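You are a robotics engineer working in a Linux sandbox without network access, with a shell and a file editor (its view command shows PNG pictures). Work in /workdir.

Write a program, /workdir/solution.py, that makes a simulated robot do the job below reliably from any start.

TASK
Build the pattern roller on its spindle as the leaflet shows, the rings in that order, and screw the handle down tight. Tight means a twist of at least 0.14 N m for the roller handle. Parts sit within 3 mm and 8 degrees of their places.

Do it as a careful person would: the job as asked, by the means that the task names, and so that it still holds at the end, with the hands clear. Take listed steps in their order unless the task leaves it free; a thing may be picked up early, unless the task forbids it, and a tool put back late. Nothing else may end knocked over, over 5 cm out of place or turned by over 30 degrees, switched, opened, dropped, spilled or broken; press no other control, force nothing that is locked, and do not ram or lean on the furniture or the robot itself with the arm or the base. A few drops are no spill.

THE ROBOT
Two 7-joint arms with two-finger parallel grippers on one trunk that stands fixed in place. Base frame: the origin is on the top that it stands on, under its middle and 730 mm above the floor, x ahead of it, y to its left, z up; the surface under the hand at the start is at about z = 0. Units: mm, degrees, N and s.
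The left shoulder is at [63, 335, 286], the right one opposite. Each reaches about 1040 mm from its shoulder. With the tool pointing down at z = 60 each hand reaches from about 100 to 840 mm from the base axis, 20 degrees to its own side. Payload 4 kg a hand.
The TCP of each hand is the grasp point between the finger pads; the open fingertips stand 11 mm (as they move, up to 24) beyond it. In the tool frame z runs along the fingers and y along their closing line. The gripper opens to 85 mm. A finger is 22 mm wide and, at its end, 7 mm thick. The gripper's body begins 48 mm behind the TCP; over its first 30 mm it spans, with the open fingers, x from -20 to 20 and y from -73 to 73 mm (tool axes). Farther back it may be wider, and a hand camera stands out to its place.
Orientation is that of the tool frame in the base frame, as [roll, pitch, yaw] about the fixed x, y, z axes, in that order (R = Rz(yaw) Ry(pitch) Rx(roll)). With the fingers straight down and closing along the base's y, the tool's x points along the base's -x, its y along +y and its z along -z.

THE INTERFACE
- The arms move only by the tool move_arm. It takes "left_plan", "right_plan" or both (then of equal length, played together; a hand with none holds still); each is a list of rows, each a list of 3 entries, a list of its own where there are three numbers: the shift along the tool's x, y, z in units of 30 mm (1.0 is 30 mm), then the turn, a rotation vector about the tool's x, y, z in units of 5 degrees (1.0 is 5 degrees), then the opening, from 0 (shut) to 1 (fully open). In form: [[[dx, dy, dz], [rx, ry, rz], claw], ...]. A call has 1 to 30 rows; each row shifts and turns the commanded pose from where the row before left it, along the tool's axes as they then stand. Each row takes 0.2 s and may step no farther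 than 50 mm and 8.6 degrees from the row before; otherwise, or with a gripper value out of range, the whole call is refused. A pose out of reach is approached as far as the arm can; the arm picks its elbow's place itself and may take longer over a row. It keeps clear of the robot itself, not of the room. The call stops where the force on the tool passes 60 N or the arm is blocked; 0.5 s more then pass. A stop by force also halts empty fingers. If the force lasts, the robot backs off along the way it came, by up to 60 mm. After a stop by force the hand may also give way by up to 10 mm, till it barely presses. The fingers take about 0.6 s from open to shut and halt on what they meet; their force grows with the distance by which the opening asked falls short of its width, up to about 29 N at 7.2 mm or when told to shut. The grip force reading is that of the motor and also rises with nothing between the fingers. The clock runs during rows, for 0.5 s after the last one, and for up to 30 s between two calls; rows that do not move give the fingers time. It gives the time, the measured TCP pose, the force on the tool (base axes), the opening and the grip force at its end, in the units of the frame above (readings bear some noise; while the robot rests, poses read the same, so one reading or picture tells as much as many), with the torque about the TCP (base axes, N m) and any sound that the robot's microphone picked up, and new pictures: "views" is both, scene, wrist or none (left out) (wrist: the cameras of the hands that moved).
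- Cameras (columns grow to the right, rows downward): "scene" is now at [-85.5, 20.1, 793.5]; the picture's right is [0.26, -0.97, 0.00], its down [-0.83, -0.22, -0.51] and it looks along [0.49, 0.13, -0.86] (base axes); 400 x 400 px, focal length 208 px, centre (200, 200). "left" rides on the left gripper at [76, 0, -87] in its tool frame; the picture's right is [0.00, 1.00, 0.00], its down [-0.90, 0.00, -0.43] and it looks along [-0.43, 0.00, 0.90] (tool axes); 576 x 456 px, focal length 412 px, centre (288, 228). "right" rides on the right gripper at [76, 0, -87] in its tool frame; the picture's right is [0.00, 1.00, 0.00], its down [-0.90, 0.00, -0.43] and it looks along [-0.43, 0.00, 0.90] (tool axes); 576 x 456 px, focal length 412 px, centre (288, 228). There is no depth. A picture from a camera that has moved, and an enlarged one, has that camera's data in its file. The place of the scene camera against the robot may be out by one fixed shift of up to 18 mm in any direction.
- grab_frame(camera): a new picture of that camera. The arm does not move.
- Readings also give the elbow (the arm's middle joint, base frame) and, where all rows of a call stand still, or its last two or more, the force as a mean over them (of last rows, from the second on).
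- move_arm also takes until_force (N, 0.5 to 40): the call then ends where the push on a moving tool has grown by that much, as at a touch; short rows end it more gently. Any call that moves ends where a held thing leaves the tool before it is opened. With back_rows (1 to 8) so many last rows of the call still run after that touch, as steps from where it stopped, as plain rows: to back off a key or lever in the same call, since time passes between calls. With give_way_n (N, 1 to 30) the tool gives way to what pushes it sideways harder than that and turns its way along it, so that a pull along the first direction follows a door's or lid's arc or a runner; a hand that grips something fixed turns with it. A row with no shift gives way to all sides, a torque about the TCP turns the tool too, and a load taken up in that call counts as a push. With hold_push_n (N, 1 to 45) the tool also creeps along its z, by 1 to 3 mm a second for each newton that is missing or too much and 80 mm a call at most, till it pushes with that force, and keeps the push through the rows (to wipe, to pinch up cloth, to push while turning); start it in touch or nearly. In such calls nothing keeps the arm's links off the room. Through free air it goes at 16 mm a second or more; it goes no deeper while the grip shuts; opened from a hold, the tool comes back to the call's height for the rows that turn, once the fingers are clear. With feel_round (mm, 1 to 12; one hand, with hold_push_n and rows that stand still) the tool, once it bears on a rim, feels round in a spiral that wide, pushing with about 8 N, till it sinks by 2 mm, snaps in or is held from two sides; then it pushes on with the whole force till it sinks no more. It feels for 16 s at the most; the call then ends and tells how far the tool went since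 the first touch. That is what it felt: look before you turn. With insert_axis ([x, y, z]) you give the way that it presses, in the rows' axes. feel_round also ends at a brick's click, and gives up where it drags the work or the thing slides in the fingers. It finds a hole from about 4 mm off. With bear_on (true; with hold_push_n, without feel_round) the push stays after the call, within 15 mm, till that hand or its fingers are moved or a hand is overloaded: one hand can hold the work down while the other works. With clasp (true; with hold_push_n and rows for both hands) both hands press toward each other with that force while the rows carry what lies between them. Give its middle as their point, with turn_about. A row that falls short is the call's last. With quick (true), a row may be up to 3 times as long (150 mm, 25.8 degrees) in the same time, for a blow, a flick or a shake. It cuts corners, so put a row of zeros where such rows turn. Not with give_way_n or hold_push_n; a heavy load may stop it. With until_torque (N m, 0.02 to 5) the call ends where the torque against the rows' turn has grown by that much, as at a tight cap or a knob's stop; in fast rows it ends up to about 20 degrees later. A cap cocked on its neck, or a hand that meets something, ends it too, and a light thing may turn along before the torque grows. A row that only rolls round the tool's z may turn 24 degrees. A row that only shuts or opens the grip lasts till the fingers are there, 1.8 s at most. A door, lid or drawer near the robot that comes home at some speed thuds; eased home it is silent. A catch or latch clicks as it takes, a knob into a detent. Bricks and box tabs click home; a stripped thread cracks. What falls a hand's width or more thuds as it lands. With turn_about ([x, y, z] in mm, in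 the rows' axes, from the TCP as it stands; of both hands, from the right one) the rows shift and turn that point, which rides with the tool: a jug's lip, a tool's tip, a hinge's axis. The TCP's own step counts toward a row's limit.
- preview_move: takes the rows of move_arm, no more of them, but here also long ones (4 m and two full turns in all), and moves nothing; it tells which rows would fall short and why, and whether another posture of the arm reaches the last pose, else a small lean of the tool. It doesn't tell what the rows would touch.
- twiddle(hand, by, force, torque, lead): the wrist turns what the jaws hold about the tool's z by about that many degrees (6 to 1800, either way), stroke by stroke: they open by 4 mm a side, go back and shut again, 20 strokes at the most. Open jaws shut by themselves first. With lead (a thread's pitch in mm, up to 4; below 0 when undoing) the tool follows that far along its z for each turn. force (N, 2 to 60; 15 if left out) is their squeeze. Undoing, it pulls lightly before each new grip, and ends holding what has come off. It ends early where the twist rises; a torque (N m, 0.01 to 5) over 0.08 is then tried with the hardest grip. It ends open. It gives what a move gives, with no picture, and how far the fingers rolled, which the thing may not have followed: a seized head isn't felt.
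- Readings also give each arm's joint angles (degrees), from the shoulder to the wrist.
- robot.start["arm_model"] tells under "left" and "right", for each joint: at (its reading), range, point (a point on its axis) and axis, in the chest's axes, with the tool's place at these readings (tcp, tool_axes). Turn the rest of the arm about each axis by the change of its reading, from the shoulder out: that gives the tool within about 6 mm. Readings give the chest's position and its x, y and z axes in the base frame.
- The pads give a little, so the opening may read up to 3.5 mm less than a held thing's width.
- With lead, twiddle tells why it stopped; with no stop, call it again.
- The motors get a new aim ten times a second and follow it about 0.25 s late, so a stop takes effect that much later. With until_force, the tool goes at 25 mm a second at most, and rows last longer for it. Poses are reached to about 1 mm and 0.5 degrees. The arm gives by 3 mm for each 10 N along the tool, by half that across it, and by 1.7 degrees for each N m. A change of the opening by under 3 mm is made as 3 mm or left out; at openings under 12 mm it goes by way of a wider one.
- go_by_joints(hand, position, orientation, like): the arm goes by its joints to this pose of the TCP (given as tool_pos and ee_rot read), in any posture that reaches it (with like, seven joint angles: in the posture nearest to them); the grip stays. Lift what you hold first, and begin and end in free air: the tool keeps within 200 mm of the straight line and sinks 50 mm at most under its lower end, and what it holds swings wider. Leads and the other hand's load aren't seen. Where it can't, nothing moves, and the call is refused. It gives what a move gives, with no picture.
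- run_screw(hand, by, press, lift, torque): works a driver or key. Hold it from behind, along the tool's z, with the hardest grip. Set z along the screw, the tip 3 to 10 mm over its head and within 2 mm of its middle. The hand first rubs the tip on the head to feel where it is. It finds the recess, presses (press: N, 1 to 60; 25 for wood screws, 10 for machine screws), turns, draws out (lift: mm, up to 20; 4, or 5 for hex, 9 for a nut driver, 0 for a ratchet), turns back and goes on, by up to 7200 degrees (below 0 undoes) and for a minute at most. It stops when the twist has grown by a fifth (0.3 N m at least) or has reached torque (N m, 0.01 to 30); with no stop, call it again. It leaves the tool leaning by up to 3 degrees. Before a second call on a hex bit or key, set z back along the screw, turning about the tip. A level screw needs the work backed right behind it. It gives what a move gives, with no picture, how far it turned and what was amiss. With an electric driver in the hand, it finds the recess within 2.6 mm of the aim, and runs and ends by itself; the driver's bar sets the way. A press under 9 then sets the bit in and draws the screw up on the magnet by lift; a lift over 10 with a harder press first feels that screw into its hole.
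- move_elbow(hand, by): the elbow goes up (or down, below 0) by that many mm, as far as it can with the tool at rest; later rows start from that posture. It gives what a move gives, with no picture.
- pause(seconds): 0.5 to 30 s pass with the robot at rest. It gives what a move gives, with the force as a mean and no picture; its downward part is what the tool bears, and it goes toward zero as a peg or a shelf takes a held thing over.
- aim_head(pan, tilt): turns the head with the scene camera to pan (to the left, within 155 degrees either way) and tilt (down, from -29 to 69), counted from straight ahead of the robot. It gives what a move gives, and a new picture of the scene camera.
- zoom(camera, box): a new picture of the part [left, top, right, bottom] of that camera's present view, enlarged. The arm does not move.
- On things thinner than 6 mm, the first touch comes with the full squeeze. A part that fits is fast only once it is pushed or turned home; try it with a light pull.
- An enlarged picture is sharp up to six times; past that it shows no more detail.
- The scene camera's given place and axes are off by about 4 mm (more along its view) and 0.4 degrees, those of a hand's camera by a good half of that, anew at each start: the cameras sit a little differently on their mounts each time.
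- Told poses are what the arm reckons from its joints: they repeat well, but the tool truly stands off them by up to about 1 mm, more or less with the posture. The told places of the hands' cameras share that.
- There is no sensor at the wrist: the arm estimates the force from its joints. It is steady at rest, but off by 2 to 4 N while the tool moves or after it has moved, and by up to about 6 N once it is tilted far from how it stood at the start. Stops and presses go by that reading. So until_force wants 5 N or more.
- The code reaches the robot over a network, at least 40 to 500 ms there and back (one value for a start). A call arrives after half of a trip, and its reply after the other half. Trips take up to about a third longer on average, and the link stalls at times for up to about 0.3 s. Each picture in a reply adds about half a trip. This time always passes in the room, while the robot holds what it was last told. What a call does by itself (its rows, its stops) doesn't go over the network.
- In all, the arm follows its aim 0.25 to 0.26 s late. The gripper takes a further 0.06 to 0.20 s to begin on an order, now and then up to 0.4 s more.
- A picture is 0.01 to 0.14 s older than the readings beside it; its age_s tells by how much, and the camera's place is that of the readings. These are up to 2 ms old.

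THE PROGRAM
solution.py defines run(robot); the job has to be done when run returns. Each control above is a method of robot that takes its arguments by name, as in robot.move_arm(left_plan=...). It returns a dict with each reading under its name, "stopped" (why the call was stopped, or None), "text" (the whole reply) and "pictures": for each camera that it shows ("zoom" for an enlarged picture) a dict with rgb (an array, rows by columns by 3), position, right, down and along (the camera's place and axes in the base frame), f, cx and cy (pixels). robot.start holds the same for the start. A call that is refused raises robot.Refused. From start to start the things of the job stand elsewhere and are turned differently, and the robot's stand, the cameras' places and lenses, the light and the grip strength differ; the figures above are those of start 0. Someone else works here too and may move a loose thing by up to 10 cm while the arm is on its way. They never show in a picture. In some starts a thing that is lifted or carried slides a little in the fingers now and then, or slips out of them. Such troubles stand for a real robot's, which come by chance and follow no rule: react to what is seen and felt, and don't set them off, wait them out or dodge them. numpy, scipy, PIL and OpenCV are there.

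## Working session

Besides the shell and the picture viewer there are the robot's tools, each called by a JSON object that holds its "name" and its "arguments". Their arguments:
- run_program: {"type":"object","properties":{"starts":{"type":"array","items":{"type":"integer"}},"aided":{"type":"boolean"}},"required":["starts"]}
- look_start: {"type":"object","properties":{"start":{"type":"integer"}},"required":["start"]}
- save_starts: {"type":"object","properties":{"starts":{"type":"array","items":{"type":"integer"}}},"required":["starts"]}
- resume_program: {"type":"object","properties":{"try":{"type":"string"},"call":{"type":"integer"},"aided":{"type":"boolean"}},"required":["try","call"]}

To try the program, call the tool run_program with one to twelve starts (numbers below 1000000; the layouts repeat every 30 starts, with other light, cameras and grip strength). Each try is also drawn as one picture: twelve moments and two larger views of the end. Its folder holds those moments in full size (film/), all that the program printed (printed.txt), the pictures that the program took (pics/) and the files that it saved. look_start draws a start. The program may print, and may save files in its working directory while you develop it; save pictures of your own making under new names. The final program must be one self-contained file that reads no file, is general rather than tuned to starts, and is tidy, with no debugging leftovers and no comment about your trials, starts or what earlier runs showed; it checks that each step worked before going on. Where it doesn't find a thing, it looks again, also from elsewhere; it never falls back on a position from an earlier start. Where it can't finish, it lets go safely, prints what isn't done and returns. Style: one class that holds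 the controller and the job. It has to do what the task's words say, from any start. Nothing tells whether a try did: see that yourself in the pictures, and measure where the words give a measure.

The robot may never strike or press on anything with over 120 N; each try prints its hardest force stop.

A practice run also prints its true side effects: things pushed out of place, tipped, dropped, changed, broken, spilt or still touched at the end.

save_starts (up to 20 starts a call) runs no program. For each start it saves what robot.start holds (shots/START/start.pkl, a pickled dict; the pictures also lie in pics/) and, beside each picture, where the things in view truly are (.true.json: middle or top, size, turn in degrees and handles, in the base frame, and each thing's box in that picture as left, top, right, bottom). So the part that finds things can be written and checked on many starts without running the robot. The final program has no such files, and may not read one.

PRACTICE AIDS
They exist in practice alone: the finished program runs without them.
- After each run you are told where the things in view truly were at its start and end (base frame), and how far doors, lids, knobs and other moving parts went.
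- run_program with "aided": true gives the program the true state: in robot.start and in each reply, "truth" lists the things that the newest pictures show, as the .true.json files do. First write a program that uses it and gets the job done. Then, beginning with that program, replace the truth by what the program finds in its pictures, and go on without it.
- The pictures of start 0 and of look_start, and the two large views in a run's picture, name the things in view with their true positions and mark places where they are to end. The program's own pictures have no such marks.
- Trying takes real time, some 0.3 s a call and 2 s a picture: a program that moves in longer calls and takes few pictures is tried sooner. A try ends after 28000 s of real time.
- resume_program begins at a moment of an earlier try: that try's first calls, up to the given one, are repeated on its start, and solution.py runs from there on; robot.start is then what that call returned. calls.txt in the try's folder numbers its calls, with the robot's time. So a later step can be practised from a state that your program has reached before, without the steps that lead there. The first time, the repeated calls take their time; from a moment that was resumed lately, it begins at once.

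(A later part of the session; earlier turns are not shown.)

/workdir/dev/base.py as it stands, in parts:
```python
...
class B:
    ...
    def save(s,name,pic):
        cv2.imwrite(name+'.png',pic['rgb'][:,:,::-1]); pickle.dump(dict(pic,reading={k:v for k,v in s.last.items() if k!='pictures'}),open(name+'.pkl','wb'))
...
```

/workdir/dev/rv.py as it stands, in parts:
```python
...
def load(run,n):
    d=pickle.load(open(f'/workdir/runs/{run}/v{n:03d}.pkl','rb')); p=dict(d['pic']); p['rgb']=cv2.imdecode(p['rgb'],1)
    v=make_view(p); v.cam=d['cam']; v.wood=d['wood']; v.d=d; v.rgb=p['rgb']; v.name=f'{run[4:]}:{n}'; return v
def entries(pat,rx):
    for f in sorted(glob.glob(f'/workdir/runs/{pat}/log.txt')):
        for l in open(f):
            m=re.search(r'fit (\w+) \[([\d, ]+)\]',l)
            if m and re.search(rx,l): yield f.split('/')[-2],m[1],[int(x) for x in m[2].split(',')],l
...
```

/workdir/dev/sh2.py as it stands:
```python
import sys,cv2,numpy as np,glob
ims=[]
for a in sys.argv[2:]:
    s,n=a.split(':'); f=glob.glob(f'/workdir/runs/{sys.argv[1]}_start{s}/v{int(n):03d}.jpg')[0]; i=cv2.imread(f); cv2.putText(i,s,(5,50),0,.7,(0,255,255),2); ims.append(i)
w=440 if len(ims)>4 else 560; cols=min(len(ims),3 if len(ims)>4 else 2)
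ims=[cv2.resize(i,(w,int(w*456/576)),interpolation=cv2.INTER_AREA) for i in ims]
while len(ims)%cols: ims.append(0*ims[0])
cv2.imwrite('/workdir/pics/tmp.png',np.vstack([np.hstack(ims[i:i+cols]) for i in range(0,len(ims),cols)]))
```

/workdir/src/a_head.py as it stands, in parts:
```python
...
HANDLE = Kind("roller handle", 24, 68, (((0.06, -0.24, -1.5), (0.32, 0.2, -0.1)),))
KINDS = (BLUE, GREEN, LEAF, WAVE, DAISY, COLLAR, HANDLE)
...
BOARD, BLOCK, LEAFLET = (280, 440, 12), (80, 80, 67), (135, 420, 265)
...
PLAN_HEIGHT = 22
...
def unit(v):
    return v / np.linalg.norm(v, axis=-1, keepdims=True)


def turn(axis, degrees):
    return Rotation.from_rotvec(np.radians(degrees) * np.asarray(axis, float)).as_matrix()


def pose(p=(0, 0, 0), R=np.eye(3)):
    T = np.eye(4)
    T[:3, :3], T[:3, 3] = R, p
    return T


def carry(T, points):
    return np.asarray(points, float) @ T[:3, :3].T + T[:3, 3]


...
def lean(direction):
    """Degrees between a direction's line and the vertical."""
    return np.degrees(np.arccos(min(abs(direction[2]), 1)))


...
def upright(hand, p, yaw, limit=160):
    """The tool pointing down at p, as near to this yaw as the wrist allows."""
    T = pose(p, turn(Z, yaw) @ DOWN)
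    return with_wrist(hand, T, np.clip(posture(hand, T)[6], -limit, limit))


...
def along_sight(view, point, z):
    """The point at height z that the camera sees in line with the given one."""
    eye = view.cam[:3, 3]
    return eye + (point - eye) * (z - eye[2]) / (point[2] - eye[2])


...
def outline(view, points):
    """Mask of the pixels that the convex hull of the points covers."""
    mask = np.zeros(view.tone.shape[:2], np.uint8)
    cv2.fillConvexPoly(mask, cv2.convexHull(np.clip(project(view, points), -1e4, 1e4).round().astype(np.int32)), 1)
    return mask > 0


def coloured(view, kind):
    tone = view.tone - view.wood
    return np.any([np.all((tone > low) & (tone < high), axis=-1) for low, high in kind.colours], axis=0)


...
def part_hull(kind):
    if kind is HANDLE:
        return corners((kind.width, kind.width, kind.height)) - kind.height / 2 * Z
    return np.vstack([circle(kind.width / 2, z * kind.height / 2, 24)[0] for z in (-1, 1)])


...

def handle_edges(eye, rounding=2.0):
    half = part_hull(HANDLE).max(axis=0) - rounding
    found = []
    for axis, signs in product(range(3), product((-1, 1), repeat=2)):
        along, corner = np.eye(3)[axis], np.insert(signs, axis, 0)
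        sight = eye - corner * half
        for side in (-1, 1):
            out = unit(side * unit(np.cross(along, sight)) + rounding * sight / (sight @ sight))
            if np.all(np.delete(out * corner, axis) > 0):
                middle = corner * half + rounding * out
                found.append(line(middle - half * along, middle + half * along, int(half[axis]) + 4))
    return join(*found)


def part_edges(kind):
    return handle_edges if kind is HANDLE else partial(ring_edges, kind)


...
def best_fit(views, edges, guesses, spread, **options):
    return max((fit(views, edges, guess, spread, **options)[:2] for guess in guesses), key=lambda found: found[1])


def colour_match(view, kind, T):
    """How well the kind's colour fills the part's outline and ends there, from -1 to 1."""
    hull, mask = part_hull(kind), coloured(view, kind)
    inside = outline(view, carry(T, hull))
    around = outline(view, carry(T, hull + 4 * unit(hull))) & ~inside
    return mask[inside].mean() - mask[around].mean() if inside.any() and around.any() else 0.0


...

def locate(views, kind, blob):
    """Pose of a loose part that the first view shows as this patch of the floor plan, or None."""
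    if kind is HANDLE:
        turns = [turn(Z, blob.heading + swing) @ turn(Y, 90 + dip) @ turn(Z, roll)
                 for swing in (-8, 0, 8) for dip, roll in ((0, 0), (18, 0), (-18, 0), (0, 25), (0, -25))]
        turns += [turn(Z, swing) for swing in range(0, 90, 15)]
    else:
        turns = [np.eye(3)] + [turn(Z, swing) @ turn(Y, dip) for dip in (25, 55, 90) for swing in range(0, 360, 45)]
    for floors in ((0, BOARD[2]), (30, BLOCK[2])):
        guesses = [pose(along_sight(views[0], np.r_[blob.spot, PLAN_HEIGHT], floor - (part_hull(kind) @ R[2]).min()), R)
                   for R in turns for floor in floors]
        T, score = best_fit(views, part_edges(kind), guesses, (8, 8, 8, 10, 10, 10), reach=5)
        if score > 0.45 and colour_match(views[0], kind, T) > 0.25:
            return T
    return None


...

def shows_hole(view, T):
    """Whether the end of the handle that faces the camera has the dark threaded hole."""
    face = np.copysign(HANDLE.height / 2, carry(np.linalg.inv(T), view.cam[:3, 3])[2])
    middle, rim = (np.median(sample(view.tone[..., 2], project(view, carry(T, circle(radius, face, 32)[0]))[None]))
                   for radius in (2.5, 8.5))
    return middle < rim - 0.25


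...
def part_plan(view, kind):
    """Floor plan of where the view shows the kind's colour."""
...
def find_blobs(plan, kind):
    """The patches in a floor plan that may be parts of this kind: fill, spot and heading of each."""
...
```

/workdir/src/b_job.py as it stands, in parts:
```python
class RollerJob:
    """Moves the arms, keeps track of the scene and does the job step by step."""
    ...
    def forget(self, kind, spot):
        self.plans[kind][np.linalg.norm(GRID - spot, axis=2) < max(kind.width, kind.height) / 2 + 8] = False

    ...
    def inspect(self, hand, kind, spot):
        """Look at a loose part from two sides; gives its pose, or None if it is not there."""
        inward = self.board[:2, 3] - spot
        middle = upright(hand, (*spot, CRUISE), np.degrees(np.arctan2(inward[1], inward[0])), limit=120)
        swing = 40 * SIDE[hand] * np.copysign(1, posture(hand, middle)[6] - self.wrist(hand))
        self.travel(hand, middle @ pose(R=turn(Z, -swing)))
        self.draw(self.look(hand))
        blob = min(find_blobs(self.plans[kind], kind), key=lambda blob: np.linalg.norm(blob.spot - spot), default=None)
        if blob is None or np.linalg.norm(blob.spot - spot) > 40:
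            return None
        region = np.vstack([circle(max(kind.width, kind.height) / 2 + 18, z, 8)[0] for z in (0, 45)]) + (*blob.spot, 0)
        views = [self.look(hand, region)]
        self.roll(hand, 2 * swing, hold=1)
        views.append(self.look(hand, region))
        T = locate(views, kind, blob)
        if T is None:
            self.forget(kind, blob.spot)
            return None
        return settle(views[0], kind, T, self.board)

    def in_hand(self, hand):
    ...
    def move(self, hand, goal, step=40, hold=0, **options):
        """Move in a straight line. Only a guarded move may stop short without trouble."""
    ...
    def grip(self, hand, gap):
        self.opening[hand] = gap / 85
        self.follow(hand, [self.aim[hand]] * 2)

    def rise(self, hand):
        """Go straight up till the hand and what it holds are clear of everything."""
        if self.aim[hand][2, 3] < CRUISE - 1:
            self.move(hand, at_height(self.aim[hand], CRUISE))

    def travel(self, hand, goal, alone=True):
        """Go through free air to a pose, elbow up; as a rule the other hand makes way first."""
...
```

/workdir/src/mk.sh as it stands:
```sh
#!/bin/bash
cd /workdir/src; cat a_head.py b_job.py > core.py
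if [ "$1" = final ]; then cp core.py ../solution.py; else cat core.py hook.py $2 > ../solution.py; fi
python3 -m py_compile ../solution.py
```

View /workdir/pics/tmp.png

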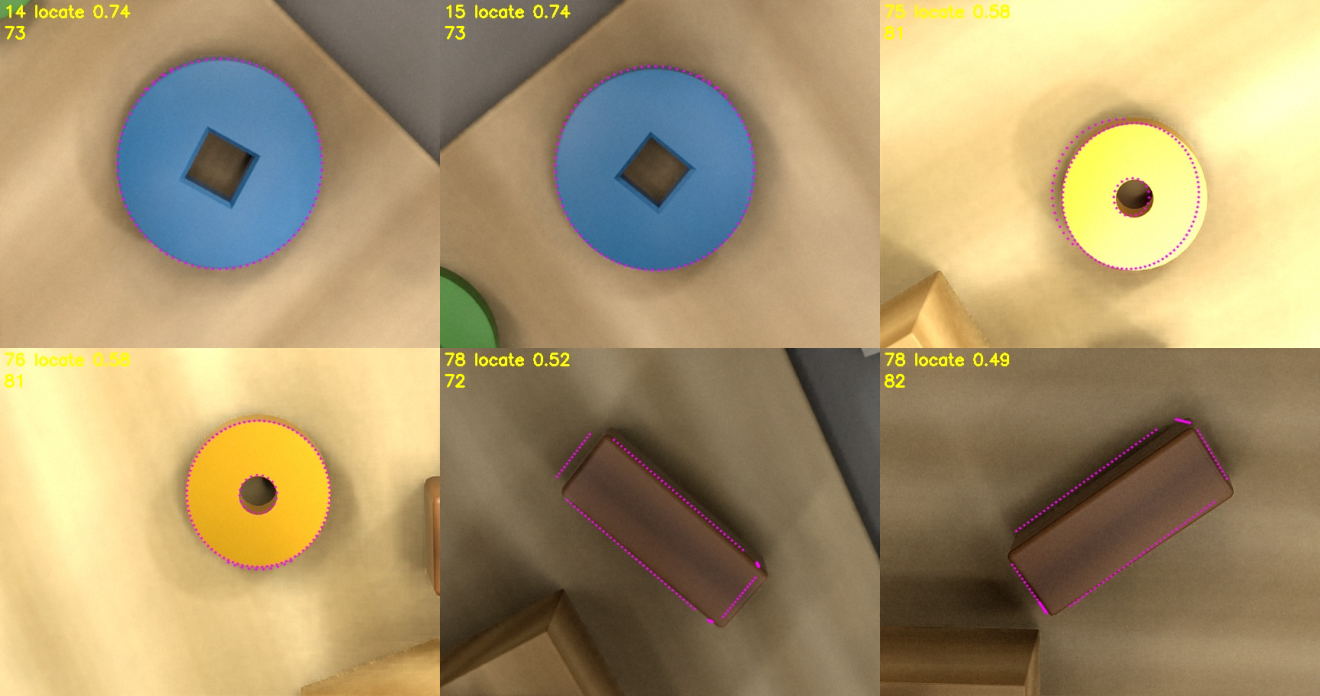

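```bash
cd /workdir && python3 - <<'E'
p='/workdir/src/a_head.py'; s=open(p).read()
s=s.replace('''def handle_edges(eye, rounding=2.0):
    half = part_hull(HANDLE).max(axis=0) - rounding
''','''def handle_edges(eye, rounding=2.0):
    half = part_hull(HANDLE).max(axis=0) - rounding - 0.25      # a dark thing shows a little smaller than it is
''')
a=s.index('def locate('); b=s.index('def shows_hole(')
s=s[:a]+'''def floor_under(points, board):
    """Height of the table, the board or the block under each point."""
    local = carry(np.linalg.inv(board), points)
    return np.max([np.all(abs(local[:, :2]) < np.divide(size[:2], 2) - 3, axis=1) * size[2] for size in (BOARD, BLOCK)], axis=0)


def locate(views, kind, blob, board):
    """Pose of a loose part that the first view shows as this patch of the floor plan, or None.

    The part is taken to lie flat unless a leaning pose suits the pictures better.
    """
    def guesses(turns, floors):
        return [pose(along_sight(views[0], np.r_[blob.spot, PLAN_HEIGHT], floor - (part_hull(kind) @ R[2]).min()), R)
                for R in turns for floor in floors]

    edges = part_edges(kind)
    if kind is HANDLE:
        flat = [turn(Z, blob.heading + swing) @ turn(Y, 90) for swing in (-8, 0, 8)]
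        leaning = [R @ turn(axis, dip) for R in flat for axis in (Y, Z) for dip in (-20, 20)]
        flat += [turn(Z, swing) for swing in range(0, 90, 15)]
    else:
        flat = [np.eye(3)]
        leaning = [turn(Z, swing) @ turn(Y, dip) for dip in (25, 55, 90) for swing in range(0, 360, 45)]
    resting = (8, 8, 0.3, 0.1, 0.1, 10)
    T, first = best_fit(views[:1], edges, guesses(flat, floor_under([(*blob.spot, 0)], board)), resting, reach=5)
    again, second = best_fit(views[1:], edges, [T], resting)
    apart = np.linalg.norm(again[:3, 3] - T[:3, 3])
    found = [(pose((again[:3, 3] + T[:3, 3]) / 2, T[:3, :3]), (first + second) / 2 * (apart < 4))]
    for floors in ((0, BOARD[2]), (30, BLOCK[2])):
        found.append(best_fit(views, edges, guesses(flat + leaning, floors), (8, 8, 8, 10, 10, 10), reach=5))
        T, score = found[0] if found[0][1] > found[-1][1] - 0.04 else found[-1]
        if score > 0.43 and max(colour_match(view, kind, T) for view in views) > 0.25:
            return settle(views[0], kind, T, board)
    return None


def settle(view, kind, T, board):
    """The pose put at rest on what is nearly under it."""
    rim = carry(T, part_hull(kind))
    gap = (rim[:, 2] - floor_under(rim, board)).min()
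    return pose(along_sight(view, T[:3, 3], T[2, 3] - gap), T[:3, :3]) if abs(gap) < 3 else T


'''+s[b:]
open(p,'w').write(s)
p='/workdir/src/b_job.py'; s=open(p).read()
s=s.replace('''        T = locate(views, kind, blob)
        if T is None:
            self.forget(kind, blob.spot)
            return None
        return settle(views[0], kind, T, self.board)
''','''        self.forget(kind, blob.spot)
        return locate(views, kind, blob, self.board)
''')
open(p,'w').write(s)
E
src/mk.sh dev; cat > dev/c3.py <<'E'
from rv import *
import time
S=[]; bf=core.best_fit
def spy(*a,**k): r=bf(*a,**k); S.append(r); return r
core.best_fit=spy
for run,tag,ns,l in entries(sys.argv[1],'fit locate'):
    vs=[load(run,n) for n in ns]; T=vs[0].d['T']
    if len(vs)<2: continue
    t=min(vs[0].d['truth'],key=lambda t:np.linalg.norm(T[:3,3]-t['centre'])); kind=[k for k in KINDS if k.name==t['name']]
    if not kind: continue
    kind=kind[0]; board=pickle.load(open(f'/workdir/runs/{run}/state01.pkl','rb'))[0]['board']
    blob=min(find_blobs(part_plan(vs[0],kind),kind),key=lambda b:np.linalg.norm(b.spot-T[:2,3]),default=None)
    if blob is None: print('noblob',vs[0].name); continue
    S.clear(); t0=time.time(); F=core.locate(vs,kind,blob,board); tt=t['tilt'] if kind is not HANDLE else t['tilt']-90; tt=min(abs(tt),180-abs(tt))
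    if F is None: print('NONE',vs[0].name); continue
    le=lean(F[:3,np.argmax(abs(F[2,:3]))]); fl=(S[0][1]+S[1][1])/2; d=F[:3,3]-t['centre']
    if tt>0 or le>1 or fl<S[2][1]-0.01 or abs(d).max()>2.2: print(vs[0].name,kind.name[:5],'true',tt,'got %.1f'%le,'flat %.2f free %.2f apart %.1f'%(fl,S[2][1],np.linalg.norm(S[0][0][:3,3]-S[1][0][:3,3])),d,'%.1fs'%(time.time()-t0))
E
cd dev; python3 c3.py '021*'
```

```text
start62:14 blue  true 22 got 21.5 flat 0.36 free 0.72 apart 2.0 [ 1.49 -1.13  0.23] 0.8s
start67:14 blue  true 24 got 23.0 flat 0.38 free 0.68 apart 1.5 [ 1.26  0.62 -0.14] 0.8s
start67:21 leaf  true 0 got 0.0 flat 0.72 free 0.75 apart 0.5 [ 0.82  0.36 -0.49] 0.8s
start67:28 daisy true 0 got 0.0 flat 0.66 free 0.67 apart 0.3 [ 0.63  0.35 -0.49] 0.8s
start67:34 daisy true 0 got 0.0 flat 0.65 free 0.68 apart 0.4 [ 0.86  0.43 -0.49] 0.8s
start67:41 wave  true 0 got 1.0 flat 0.68 free 0.74 apart 0.5 [ 1.25  0.14 -0.24] 0.8s
start67:62 wave  true 0 got 0.8 flat 0.70 free 0.74 apart 0.6 [ 0.66  0.13 -0.26] 0.8s
start67:69 blue  true 0 got 2.0 flat 0.65 free 0.75 apart 0.6 [ 0.83 -0.06  1.02] 0.8s
start67:76 brass true 0 got 0.0 flat 0.75 free 0.78 apart 0.6 [ 0.56 -0.22  0.01] 0.9s
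NONE start67:83
noblob start67:88
noblob start67:88
start67:93 rolle true 0 got 0.9 flat 0.61 free 0.65 apart 0.6 [0.87 0.35 0.22] 1.6s
start71:14 blue  true 0 got 0.0 flat 0.76 free 0.77 apart 0.2 [1.28 0.52 0.01] 0.7s
start71:21 leaf  true 25 got 24.3 flat 0.42 free 0.65 apart 1.2 [ 0.72 -0.9   0.24] 0.7s
start71:47 leaf  true 0 got 0.0 flat 0.76 free 0.78 apart 0.2 [ 0.48 -0.71 -0.48] 0.8s
start71:54 daisy true 0 got 0.0 flat 0.67 free 0.68 apart 0.2 [ 0.86  0.51 -0.49] 0.8s
start71:75 brass true 0 got 0.0 flat 0.73 free 0.76 apart 0.4 [ 0.56 -0.66  0.01] 0.9s
start72:14 blue  true 21 got 20.9 flat 0.35 free 0.65 apart 0.5 [ 1.18  1.18 -0.08] 0.7s
start72:21 leaf  true 0 got 1.2 flat 0.65 free 0.70 apart 0.5 [ 1.01  1.19 -0.  ] 0.8s
start72:35 wave  true 0 got 0.0 flat 0.71 free 0.72 apart 0.2 [ 1.18  1.82 -0.49] 0.8s
start72:42 leaf  true 0 got 0.0 flat 0.73 free 0.67 apart 0.6 [ 0.35  2.35 -0.5 ] 0.8s
start72:49 daisy true 27 got 25.9 flat 0.36 free 0.70 apart 3.6 [ 1.62  1.97 -0.23] 0.8s
start72:56 wave  true 0 got 2.5 flat 0.63 free 0.71 apart 0.4 [0.96 0.72 0.51] 0.8s
start72:63 blue  true 0 got 3.2 flat 0.65 free 0.75 apart 0.4 [1.16 0.23 1.6 ] 0.8s
start72:70 brass true 0 got 0.0 flat 0.73 free 0.75 apart 0.4 [1.6  1.18 0.  ] 0.9s
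start72:77 rolle true 0 got 0.0 flat 0.60 free 0.63 apart 0.8 [0.67 0.64 0.01] 1.8s
start72:82 rolle true 0 got 0.7 flat 0.60 free 0.66 apart 0.7 [1.35 0.21 0.15] 1.8s
start72:89 rolle true 0 got 0.0 flat 0.65 free 0.67 apart 0.4 [1.1  1.25 0.01] 1.6s
start73:14 blue  true 0 got 0.0 flat 0.73 free 0.74 apart 0.3 [-1.51 -0.42  0.01] 0.7s
start73:21 leaf  true 0 got 0.0 flat 0.72 free 0.73 apart 0.3 [-1.6  -0.34 -0.49] 0.7s
start73:35 wave  true 0 got 0.0 flat 0.69 free 0.72 apart 0.4 [-1.16 -0.49 -0.49] 0.7s
start73:56 daisy true 0 got 0.0 flat 0.66 free 0.69 apart 0.5 [-1.26 -0.4  -0.49] 0.7s
start73:70 blue  true 0 got 2.6 flat 0.72 free 0.76 apart 0.4 [-0.1   0.83  1.32] 0.6s
start74:14 blue  true 0 got 0.0 flat 0.77 free 0.79 apart 0.3 [-1.38  0.69  0.02] 0.6s
start74:28 daisy true 0 got 0.0 flat 0.67 free 0.69 apart 0.3 [-1.42  0.57 -0.49] 0.7s
start74:49 daisy true 0 got 3.1 flat 0.36 free 0.62 apart 2.9 [-1.32  0.88 -0.37] 0.8s
start74:56 wave  true 0 got 0.0 flat 0.74 free 0.75 apart 0.5 [-1.43  0.6  -0.49] 0.8s
start74:63 blue  true 0 got 0.0 flat 0.74 free 0.76 apart 0.4 [-0.31  0.36  0.02] 0.8s
start74:70 blue  true 0 got 1.9 flat 0.73 free 0.77 apart 0.4 [-0.74  0.    0.98] 0.7s
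start74:77 brass true 30 got 30.6 flat 0.52 free 0.83 apart 1.5 [-0.43  0.59 -0.05] 0.9s
start80:21 leaf  true 0 got 0.0 flat 0.70 free 0.73 apart 0.9 [ 0.56  0.11 -0.49] 0.8s
start80:28 daisy true 0 got 0.0 flat 0.65 free 0.67 apart 0.8 [ 0.27  0.54 -0.49] 0.8s
start80:35 wave  true 0 got 0.0 flat 0.70 free 0.72 apart 0.4 [ 0.37  0.77 -0.49] 0.8s
start80:49 daisy true 24 got 23.0 flat 0.43 free 0.67 apart 3.5 [-0.27  0.01 -0.16] 0.8s
start80:56 wave  true 0 got 0.0 flat 0.73 free 0.76 apart 0.4 [ 0.21 -0.12 -0.49] 0.8s
start80:63 blue  true 0 got 0.0 flat 0.70 free 0.72 apart 0.5 [ 0.1  -0.11  0.  ] 0.7s
start80:70 brass true 35 got 35.6 flat 0.47 free 0.76 apart 1.3 [ 0.02  0.65 -0.1 ] 0.9s
start81:26 leaf  true 25 got 24.5 flat 0.49 free 0.72 apart 2.6 [0.75 0.4  0.28] 0.8s
start81:40 wave  true 0 got 0.0 flat 0.71 free 0.74 apart 0.2 [ 0.81  0.39 -0.49] 0.9s
start81:54 daisy true 0 got 0.9 flat 0.69 free 0.74 apart 0.5 [ 0.59  0.14 -0.15] 0.9s
start81:61 wave  true 23 got 22.4 flat 0.40 free 0.71 apart 1.4 [-0.23 -0.18 -0.36] 0.8s
start81:68 blue  true 0 got 0.0 flat 0.73 free 0.75 apart 0.2 [-1.    0.14  0.01] 0.8s
NONE start81:75
start81:82 rolle true 0 got 2.1 flat 0.63 free 0.67 apart 0.2 [-0.57  0.25  1.08] 1.9s
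start81:87 rolle true 0 got 0.1 flat 0.69 free 0.71 apart 0.2 [-0.72  0.05  0.01] 1.8s
start82:14 blue  true 22 got 21.4 flat 0.33 free 0.72 apart 1.8 [0.79 0.37 0.25] 0.8s
start82:28 daisy true 0 got 0.0 flat 0.66 free 0.67 apart 0.5 [ 0.33  1.06 -0.49] 0.8s
start82:35 wave  true 0 got 0.0 flat 0.76 free 0.78 apart 0.5 [-0.01  1.11 -0.49] 0.8s
start82:42 leaf  true 22 got 20.2 flat 0.46 free 0.71 apart 3.2 [ 1.1  -0.49 -0.04] 0.8s
start82:49 daisy true 27 got 27.5 flat 0.33 free 0.66 apart 2.8 [ 1.42 -0.1   0.26] 0.8s
start82:56 wave  true 24 got 22.7 flat 0.44 free 0.74 apart 3.9 [ 1.21  0.04 -0.27] 0.8s
start82:63 blue  true 0 got 1.3 flat 0.74 free 0.78 apart 0.4 [-0.54  0.89  0.67] 0.7s
start82:77 rolle true 0 got 0.0 flat 0.60 free 0.61 apart 0.9 [-0.4   1.23  0.01] 1.8s
start83:28 daisy true 0 got 0.0 flat 0.66 free 0.68 apart 0.4 [-0.39  0.18 -0.49] 0.8s
start83:42 leaf  true 31 got 33.6 flat 0.32 free 0.56 apart 2.8 [-0.25 -0.78  0.9 ] 0.8s
start83:63 blue  true 19 got 17.1 flat 0.36 free 0.75 apart 1.2 [-0.57 -0.27 -0.69] 0.8s
start83:77 rolle true 19 got 19.2 flat 0.51 free 0.64 apart 3.3 [ 0.2  -1.41 -0.37] 1.6s
start84:14 blue  true 0 got 0.0 flat 0.68 free 0.69 apart 0.3 [-1.01 -0.89  0.02] 0.7s
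start84:21 leaf  true 0 got 0.0 flat 0.68 free 0.71 apart 0.3 [-0.97 -0.87 -0.49] 0.7s
start84:56 wave  true 26 got 25.0 flat 0.39 free 0.67 apart 3.0 [-1.25 -0.77  0.65] 0.7s
start84:63 blue  true 0 got 0.0 flat 0.68 free 0.70 apart 0.6 [-0.64 -1.51  0.02] 0.7s
start84:70 brass true 30 got 30.0 flat 0.40 free 0.79 apart 2.3 [-1.89 -1.43 -0.17] 0.8s
start84:79 rolle true 0 got 0.1 flat 0.60 free 0.62 apart 0.2 [-2.18 -0.74  0.01] 1.5s
```

```bash
cd /workdir && for s in 67 72; do awk '/step 10 /{c=1} /step 11/{c=0} c' runs/021_start$s/log.txt | grep -v "grip\|note\|guarded\|align\|colour" | cut -c1-175; done; cd dev; python3 sh2.py 021 67:83 67:84 67:85 67:88 67:89 67:90
```

```text
 484.5 #### step 10 setting the handle on call 329
 493.2   fit locate [83, 84] 0.62 [273.04  23.12  21.89] lean 82.8 truth roller d=[ 1.04  0.12 -2.11] tilt 90 yaw -51.0
 493.2 plan_grasp roller handle right [255.27  43.22  42.49 178.02   7.25 129.71] 24.0 32.0 part in tool [-24.    -0.    23.83 180.   -90.     0.  ] room [5.25 3.67]
 511.2   fit grasp [85] 0.64 [ 273.29   22.67   22.01 -176.52   83.28  -46.01] shift [ 0.25 -0.45  0.13] 
 530.4 set_down [ 243.  -155.   309.6  179.7    0.6 -179.8]
 541.9   fit locate [88, 89] 0.65 [ 267.6  -153.82   23.65] lean 89.5 truth roller d=[ 0.6   1.18 -0.35] tilt 90 yaw -83.0
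 541.9   fit locate [88, 89] 0.64 [ 267.6  -153.83   23.71] lean 89.7 truth roller d=[ 0.6   1.17 -0.29] tilt 90 yaw -83.0
 573.5   fit locate [93, 94] 0.62 [ 267.78 -154.52   23.95] lean 88.3 truth roller d=[ 0.78  0.48 -0.05] tilt 90 yaw -83.0
 573.5 plan_grasp roller handle left [ 267.77 -154.53   37.34  180.      0.    179.87] 24.0 38.0 part in tool [  0.     0.    13.33 180.   -90.     0.  ] room [ 2.68 85.14]
 581.5   fit grasp [95] 0.67 [ 268.02 -155.17   23.64  -48.96   89.65  130.95] shift [ 0.25 -0.64 -0.36] 
 602.0   fit in_hand [96] 0.76 [400.29  -4.17 357.28] lean 45.9 truth roller d=[ 0.29 -1.17 -1.72] tilt 136 yaw 91.0
 602.0 in_hand [  1.43   0.16  17.94  27.88 -89.63 152.22]
 609.2   fit in_hand [98] 0.73 [400.13  -0.94 361.01] lean 44.8 truth roller d=[ 0.13 -2.94 -0.99] tilt 47 yaw 89.0
 609.2 in_hand [ -0.16   0.71  18.12  11.52 -89.38 168.5 ]
 628.3   fit in_hand [100] 0.78 [377.75   7.35 309.34] lean 0.9 truth roller d=[ 1.75  0.35 -2.66] tilt 2 yaw -30.0
 628.3 in_hand [-4.78  1.07 41.65 -0.05 -0.98  0.14]
 628.3   fit track_spindle [101] 0.68 [343.97  25.99  -0.  ] lean 0.0 
 628.3 plan_threading [ 339.92   27.11   75.72 -179.98   -0.98  150.09] 214
 634.2 lower 15.4 False [339.9  27.  290.1] err [ 0.2  -0.04  0.65] z 290.1 F [1.7, -1.8, 1.7] gap 23.9
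 640.1 twist -88.0 tq -0.07 False yaw -49.7 err [0. 0. 0.] z 289.5 F [0.9, -1.0, 4.4] gap 23.9
 496.8 #### step 10 setting the handle on call 316
 502.9   fit locate [77, 78] 0.52 [423.35  19.37  21.  ] lean 74.7 truth roller d=[-1.65  1.37 -3.  ] tilt 90 yaw 113.0
 502.9 plan_grasp roller handle left [ 436.18   -3.27   42.6  -170.94   -4.45  111.26] 24.0 32.0 part in tool [ 24.     0.    23.83   0.   -70.   180.  ] room [3.22 5.69]
 514.8   fit grasp [79] 0.62 [424.7   16.47  20.9  149.53  72.58 -98.07] shift [ 1.36 -2.9  -0.1 ] 
 539.6 set_down [ 247.4 -202.8  309.4 -179.9  -19.7 -179.9]
 545.7   fit locate [82, 83] 0.61 [ 213.05 -195.72   25.23] lean 88.3 truth roller d=[1.05 0.28 1.23] tilt 90 yaw -179.0
 545.7 plan_grasp roller handle left [ 213.28 -195.67   37.33  180.      0.    167.33] 24.0 38.0 part in tool [ -0.    -0.    13.33 180.   -90.     0.  ] room [ 2.68 62.04]
 553.7   fit grasp [84] 0.68 [ 213.09 -196.26   23.88  -91.44   89.72   75.9 ] shift [-0.19 -0.59 -0.12] 
 558.2 !! holding RuntimeError('it is not in the fingers')
 562.1 free left
 599.8   fit locate [89, 90] 0.63 [ 268.17 -189.74   23.53] lean 89.6 truth roller d=[ 1.17  1.26 -0.47] tilt 90 yaw -161.0
 599.8 plan_grasp roller handle right [ 268.24 -189.81   37.33  180.      0.     -9.54] 24.0 38.0 part in tool [  0.     0.    13.33   0.   -90.     0.  ] room [ 2.68 76.43]
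 608.2   fit grasp [91] 0.63 [ 266.99 -189.88   23.49 -177.12   89.35   -6.33] shift [-1.25 -0.07 -0.51] 
 634.6   fit in_hand [92] 0.73 [400.39   0.7  357.47] lean 47.1 truth roller d=[ 0.39  0.7  -2.53] tilt 134 yaw -90.0
 634.6 in_hand [  -1.09    0.38   14.61 -171.02  -88.67  170.85]
 642.6   fit in_hand [94] 0.73 [400.49   0.65 360.24] lean 44.6 truth roller d=[ 0.49  2.65 -0.76] tilt 46 yaw -90.0
 642.6 in_hand [  -1.95   -0.03   14.54 -177.25  -88.33  177.03]
 656.5   fit in_hand [96] 0.77 [319.93 -51.67 310.83] lean 0.8 truth roller d=[-0.07 -0.67 -2.17] tilt 1 yaw -131.0
 656.5 in_hand [  -2.47    0.32   39.88 -179.79   -0.65   -0.06]
 656.5   fit track_spindle [97] 0.56 [344.22 -24.1    0.  ] lean 0.1 
 656.5 plan_threading [345.12 -22.31  73.91 179.75  -0.76  48.98] 214
 664.8 lower 14.9 False [345.1 -22.9 289. ] err [ 0.58 -0.21  1.06] z 289.0 F [-0.3, 1.1, 4.6] gap 23.9
 670.6 twist 83.9 tq -0.08 False yaw -151.1 err [0. 0. 0.] z 288.4 F [-1.7, 0.8, 4.7] gap 23.9Traceback (most recent call last):
  File "/workdir/dev/sh2.py", line 4, in <module>
    s,n=a.split(':'); f=glob.glob(f'/workdir/runs/{sys.argv[1]}_start{s}/v{int(n):03d}.jpg')[0]; i=cv2.imread(f); cv2.putText(i,s,(5,50),0,.7,(0,255,255),2); ims.append(i)
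                        ~~~~~~~~~~~~~~~~~~~~~~~~~~~~~~~~~~~~~~~~~~~~~~~~~~~~~~~~~~~~~~~~~~~~^^^
IndexError: list index out of range
```

View /workdir/pics/tmp.png

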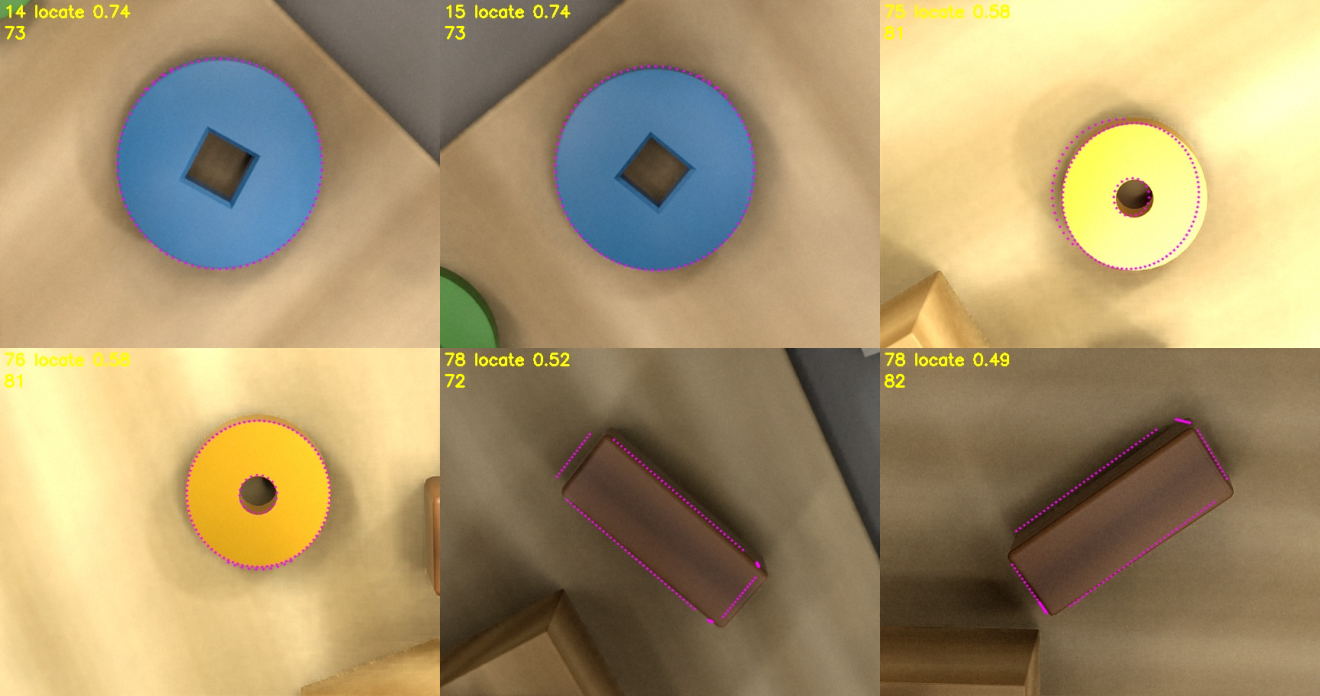

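```bash
cd /workdir/dev && cat > c4.py <<'E'
from rv import *
R={}
for run,tag,ns,l in entries(sys.argv[1],'fit (locate|grasp)'):
    for n in ns:
        v=load(run,n); T=v.d['T']
        t=min(v.d['truth'],key=lambda t:np.linalg.norm(T[:3,3]-t['centre'])); kind=[k for k in KINDS if k.name==t['name']]
        if not kind: continue
        kind=kind[0]; h=part_hull(kind); ins=outline(v,carry(T,h*0.9)); out=~outline(v,carry(T,h+6*unit(h))); m=coloured(v,kind); tn=v.tone-v.wood
        R.setdefault(kind.name,[]).append((m[ins].mean(),m[out].mean(),v.name[5:],np.median(tn[ins],0),np.median(tn[out],0)))
for k,x in R.items():
    x.sort(key=lambda e:e[0]); a=np.array([e[3] for e in x]); print(k,len(x),'fill med %.2f'%x[len(x)//2][0],'range',a.min(0),a.max(0),'outside max %.2f'%max(e[1] for e in x))
    for e in x[:(8 if 'handle' in k else 3)]:
        if e[0]<0.7: print('    %.2f %.2f'%e[:2],*e[2:])
E
python3 c4.py '021*'
```

```text
blue guide ring 66 fill med 0.91 range [-0.84  0.5  -0.6 ] [-0.52  0.61  0.11] outside max 0.00
leaf pattern ring 69 fill med 0.87 range [-0.03 -0.25 -0.64] [0.5  0.13 0.01] outside max 0.00
    0.46 0.00 83:43 [-0.03  0.13 -0.24] [-0.1   0.21 -0.15]
daisy pattern ring 66 fill med 0.86 range [-0.15  0.11  0.12] [-0.05  0.17  0.63] outside max 0.70
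wave pattern ring 60 fill med 0.89 range [ 0.24  0.67 -0.35] [0.31 0.82 0.29] outside max 0.00
brass collar 30 fill med 0.93 range [-0.16 -1.4  -0.98] [ 0.23 -0.22  0.43] outside max 0.00
    0.31 0.00 81:75 [-0.13 -0.28  0.06] [-0.05 -0.    0.11]
    0.40 0.00 71:77 [-0.13 -0.22  0.22] [ 0.01 -0.02 -0.35]
    0.63 0.00 83:71 [-0.16 -0.31  0.26] [ 0.   -0.    0.09]
roller handle 49 fill med 0.99 range [ 0.04 -0.28 -0.95] [ 0.29  0.13 -0.  ] outside max 0.19
    0.05 0.00 67:88 [ 0.12  0.03 -0.  ] [-0.02  0.03  0.29]
    0.05 0.00 67:88 [ 0.12  0.03 -0.  ] [-0.02  0.03  0.29]
    0.13 0.19 81:84 [ 0.29 -0.28 -0.78] [ 0.01 -0.02 -0.12]
    0.17 0.14 67:85 [ 0.04  0.13 -0.11] [ 0.01  0.01 -0.45]
    0.55 0.02 83:79 [ 0.28 -0.22 -0.95] [-0.07  0.16 -0.33]
    0.57 0.00 81:87 [ 0.13  0.02 -0.12] [-0.11  0.14  0.15]
```

```bash
cd /workdir/dev && cat > c5.py <<'E'
import sys,glob,pickle,numpy as np
for r in sorted(glob.glob(f'/workdir/runs/{sys.argv[1]}*')):
    last=None; out=[]
    for f in sorted(glob.glob(r+'/v*.pkl')):
        d=pickle.load(open(f,'rb')); tr=d['truth'] or []
        c=[t for t in tr if 'blue' in t['name'] and abs(t['centre'][2]-96)<2]+[t for t in tr if 'spindle' in t['name']]
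        if not c: continue
        k=np.array(c[0]['centre'][:2])
        if last is None or abs(k-last).max()>1.5: out.append(f"{f[-7:-4]}{d['tag'][:6]}{k}"); last=k
    print(r[-7:],*out)
E
python3 c5.py 021; cd ..; awk '/step 11/{c=1} c' runs/021_start73/log.txt | grep "twist\|grip 0\|align" | cut -c1-130 | head -24
```

```text
start62 005calibr[343. 125.]
start67 005calibr[343.  25.]
start70 005calibr[343. -25.]
start71 005calibr[343.  25.]
start72 005calibr[343. -25.]
start73 005calibr[343.  25.] 094on_spi[341.  24.]
start74 005calibr[343.  25.]
start80 005calibr[293. -75.]
start81 005calibr[343. 125.]
start82 005calibr[343.  75.]
start83 005calibr[293.  75.]
start84 005calibr[343.  25.] 089on_spi[344.  22.]
 810.9 align miss [-0.38  0.53  0.67] [0.1  0.1  0.01] [0.1, -0.8, -1.1]
 812.7 grip 0 tq 0.08 err [ 0.22  0.07 -0.11] z 278.9 F [0.5, -0.7, -0.6] gap 24.0
 818.2 twist -87.5 tq 0.01 False yaw -49.1 err [ 0.93  0.1  -0.09] z 278.3 F [0.9, -1.7, -1.4] gap 24.0
 830.2 align miss [-0.08  0.43 -0.23] [-0.1   0.1   0.01] [0.7, -1.2, -2.1]
 831.9 grip 0 tq -0.01 err [1.12 0.49 0.29] z 278.8 F [1.1, -0.5, -1.6] gap 24.0
 838.1 twist -113.8 tq -0.11 False yaw -48.9 err [0.52 0.37 0.02] z 277.9 F [0.8, 0.5, -0.1] gap 24.0
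 848.4 align miss [ 0.02 -0.17 -0.43] [ 0.   -0.3   0.01] [-0.2, -1.3, -0.3]
 850.1 grip 0 tq -0.18 err [1.3  0.44 0.15] z 277.5 F [-0.2, -1.2, 0.1] gap 24.0
 852.0 twist 19.5 tq -0.18 True yaw 111.0 err [0. 0. 0.] z 277.5 F [-0.3, -1.6, -2.6] gap 24.0
 873.1 align miss [ 0.22  0.03 -0.03] [-0.2 -0.2 -0.1] [1.5, -2.6, -0.5]
 875.0 grip 0 tq -0.12 err [-0.28  0.13 -0.23] z 278.1 F [1.6, -2.3, -0.4] gap 24.0
 882.8 twist -73.5 tq 0.01 False yaw 1.2 err [-0.38 -0.27 -0.11] z 277.6 F [1.7, 0.6, -0.9] gap 24.0
 895.0 align miss [ 0.12  0.33 -0.53] [0.2 0.1 0.1] [-0.1, -2.0, -1.2]
 896.8 grip 0 tq 0.13 err [-0.78 -0.11  0.17] z 277.7 F [-0.1, -1.9, -1.1] gap 24.0
 902.3 twist -73.6 tq 0.12 False yaw 1.3 err [-0.07 -0.52  0.29] z 277.2 F [1.0, 0.8, -1.9] gap 24.0
 914.5 align miss [ 0.62  0.23 -0.23] [-0.1  0.3 -0.3] [0.4, -1.6, 0.2]
 916.3 grip 0 tq -0.13 err [-0.14 -0.27  0.86] z 277.9 F [0.5, -0.7, 0.5] gap 24.0
 925.6 twist -73.5 tq 0.02 False yaw 1.4 err [-0.62 -0.97  1.18] z 277.6 F [1.2, -1.2, -0.2] gap 24.0
 933.2 align miss [ 0.02 -0.07  0.07] [-0.4 -0.2 -0.2] [0.5, -1.2, -1.5]
 935.1 grip 0 tq 0.02 err [-0.39 -1.13  1.45] z 278.1 F [0.5, -0.8, -1.5] gap 24.0
 941.2 twist -73.5 tq -0.06 False yaw 1.3 err [-0.86  0.    1.57] z 277.6 F [0.0, -0.6, -0.7] gap 24.0
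 948.6 align miss [-0.28  0.03 -0.03] [-0.4  0.3 -0.1] [-0.3, -0.2, 0.3]
 950.3 grip 0 tq 0.06 err [-1.04 -0.27  2.34] z 278.1 F [-0.3, 0.1, 0.6] gap 24.0
 955.7 twist -73.9 tq -0.09 False yaw 1.4 err [-0.51  0.33  2.46] z 277.6 F [0.6, -1.2, -0.5] gap 24.0
```

```bash
cd /workdir && cat > src/x2.py <<'E'

def run(robot):
    J = RollerJob(robot); _J[0] = J
    J.travel('left', upright('left', (343, 25, 310), 90)); J.grip('left', 40)
    J.move('left', upright('left', (343, 25, 190), 90)); J.grip('left', 0)
    J.move('left', upright('left', (343, -35, 190), 90), step=5); J.grip('left', 40); J.rise('left')
    J.move('left', upright('left', (343, -35, 400), 90))
E
src/mk.sh dev x2.py
```

```text
(no output)
```

{"name": "run_program", "arguments": {"starts": [4], "aided": true}}

```text
start 4: the program ran to its end; ended at 22 s after 10 calls; force stops 0; side effects: none; picture: runs/022_start4/film.png
truly, at the start (base frame, mm): blue guide ring middle [303.0, -163.0, 17.0], turned 93.0 degrees; leaf pattern ring middle [314.0, 197.0, 20.0], turned -84.0 degrees; daisy pattern ring middle [227.0, -24.0, 20.0], turned 61.0 degrees; wave pattern ring middle [423.0, 56.0, 20.0], turned 158.0 degrees; leaf pattern ring middle [339.0, -87.0, 20.0], turned 20.0 degrees; daisy pattern ring middle [343.0, 122.0, 20.0], turned -90.0 degrees; wave pattern ring middle [283.0, 89.0, 20.0], turned -94.0 degrees; blue guide ring middle [393.0, 316.0, 5.0], turned 34.0 degrees; brass collar middle [433.0, 122.0, 17.0], turned -90.0 degrees; roller handle middle [466.0, -41.0, 24.0], turned 135.0 degrees; roller spindle middle [343.0, 25.0, 121.0], turned -90.0 degrees; green guide ring middle [433.0, -155.0, 17.0], turned -90.0 degrees; pattern roller ware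 board middle [343.0, 25.0, 34.0], turned -90.0 degrees; green guide ring middle [433.0, 205.0, 17.0], turned -90.0 degrees
truly, at the end (base frame, mm): blue guide ring middle [304.0, -216.0, 17.0], turned 93.0 degrees; leaf pattern ring middle [314.0, 144.0, 20.0], turned -83.0 degrees; daisy pattern ring middle [228.0, -77.0, 20.0], turned 61.0 degrees; wave pattern ring middle [424.0, 4.0, 20.0], turned 158.0 degrees; leaf pattern ring middle [340.0, -140.0, 20.0], turned 20.0 degrees; daisy pattern ring middle [343.0, 69.0, 20.0], turned -90.0 degrees; wave pattern ring middle [283.0, 36.0, 20.0], turned -93.0 degrees; blue guide ring middle [393.0, 316.0, 5.0], turned 34.0 degrees; brass collar middle [433.0, 70.0, 17.0], turned -90.0 degrees; roller handle middle [467.0, -93.0, 24.0], turned 136.0 degrees; roller spindle middle [343.0, -28.0, 121.0], turned -90.0 degrees; pattern roller ware board middle [344.0, -28.0, 34.0], turned -90.0 degrees; green guide ring middle [435.0, -207.0, 17.0], turned -90.0 degrees; green guide ring middle [433.0, 153.0, 17.0], turned -90.0 degrees
```

```bash
cd /workdir && python3 -c "
from PIL import Image
a=Image.open('runs/022_start4/film.png').crop((220,690,420,860)).resize((600,510),Image.LANCZOS)
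b=Image.open('runs/018_start4/film.png').crop((220,690,420,860)).resize((600,510),Image.LANCZOS)
c=Image.new('RGB',(1200,510)); c.paste(a,(0,0)); c.paste(b,(600,0)); c.save('pics/tmp.png')"
```

```text
(no output)
```

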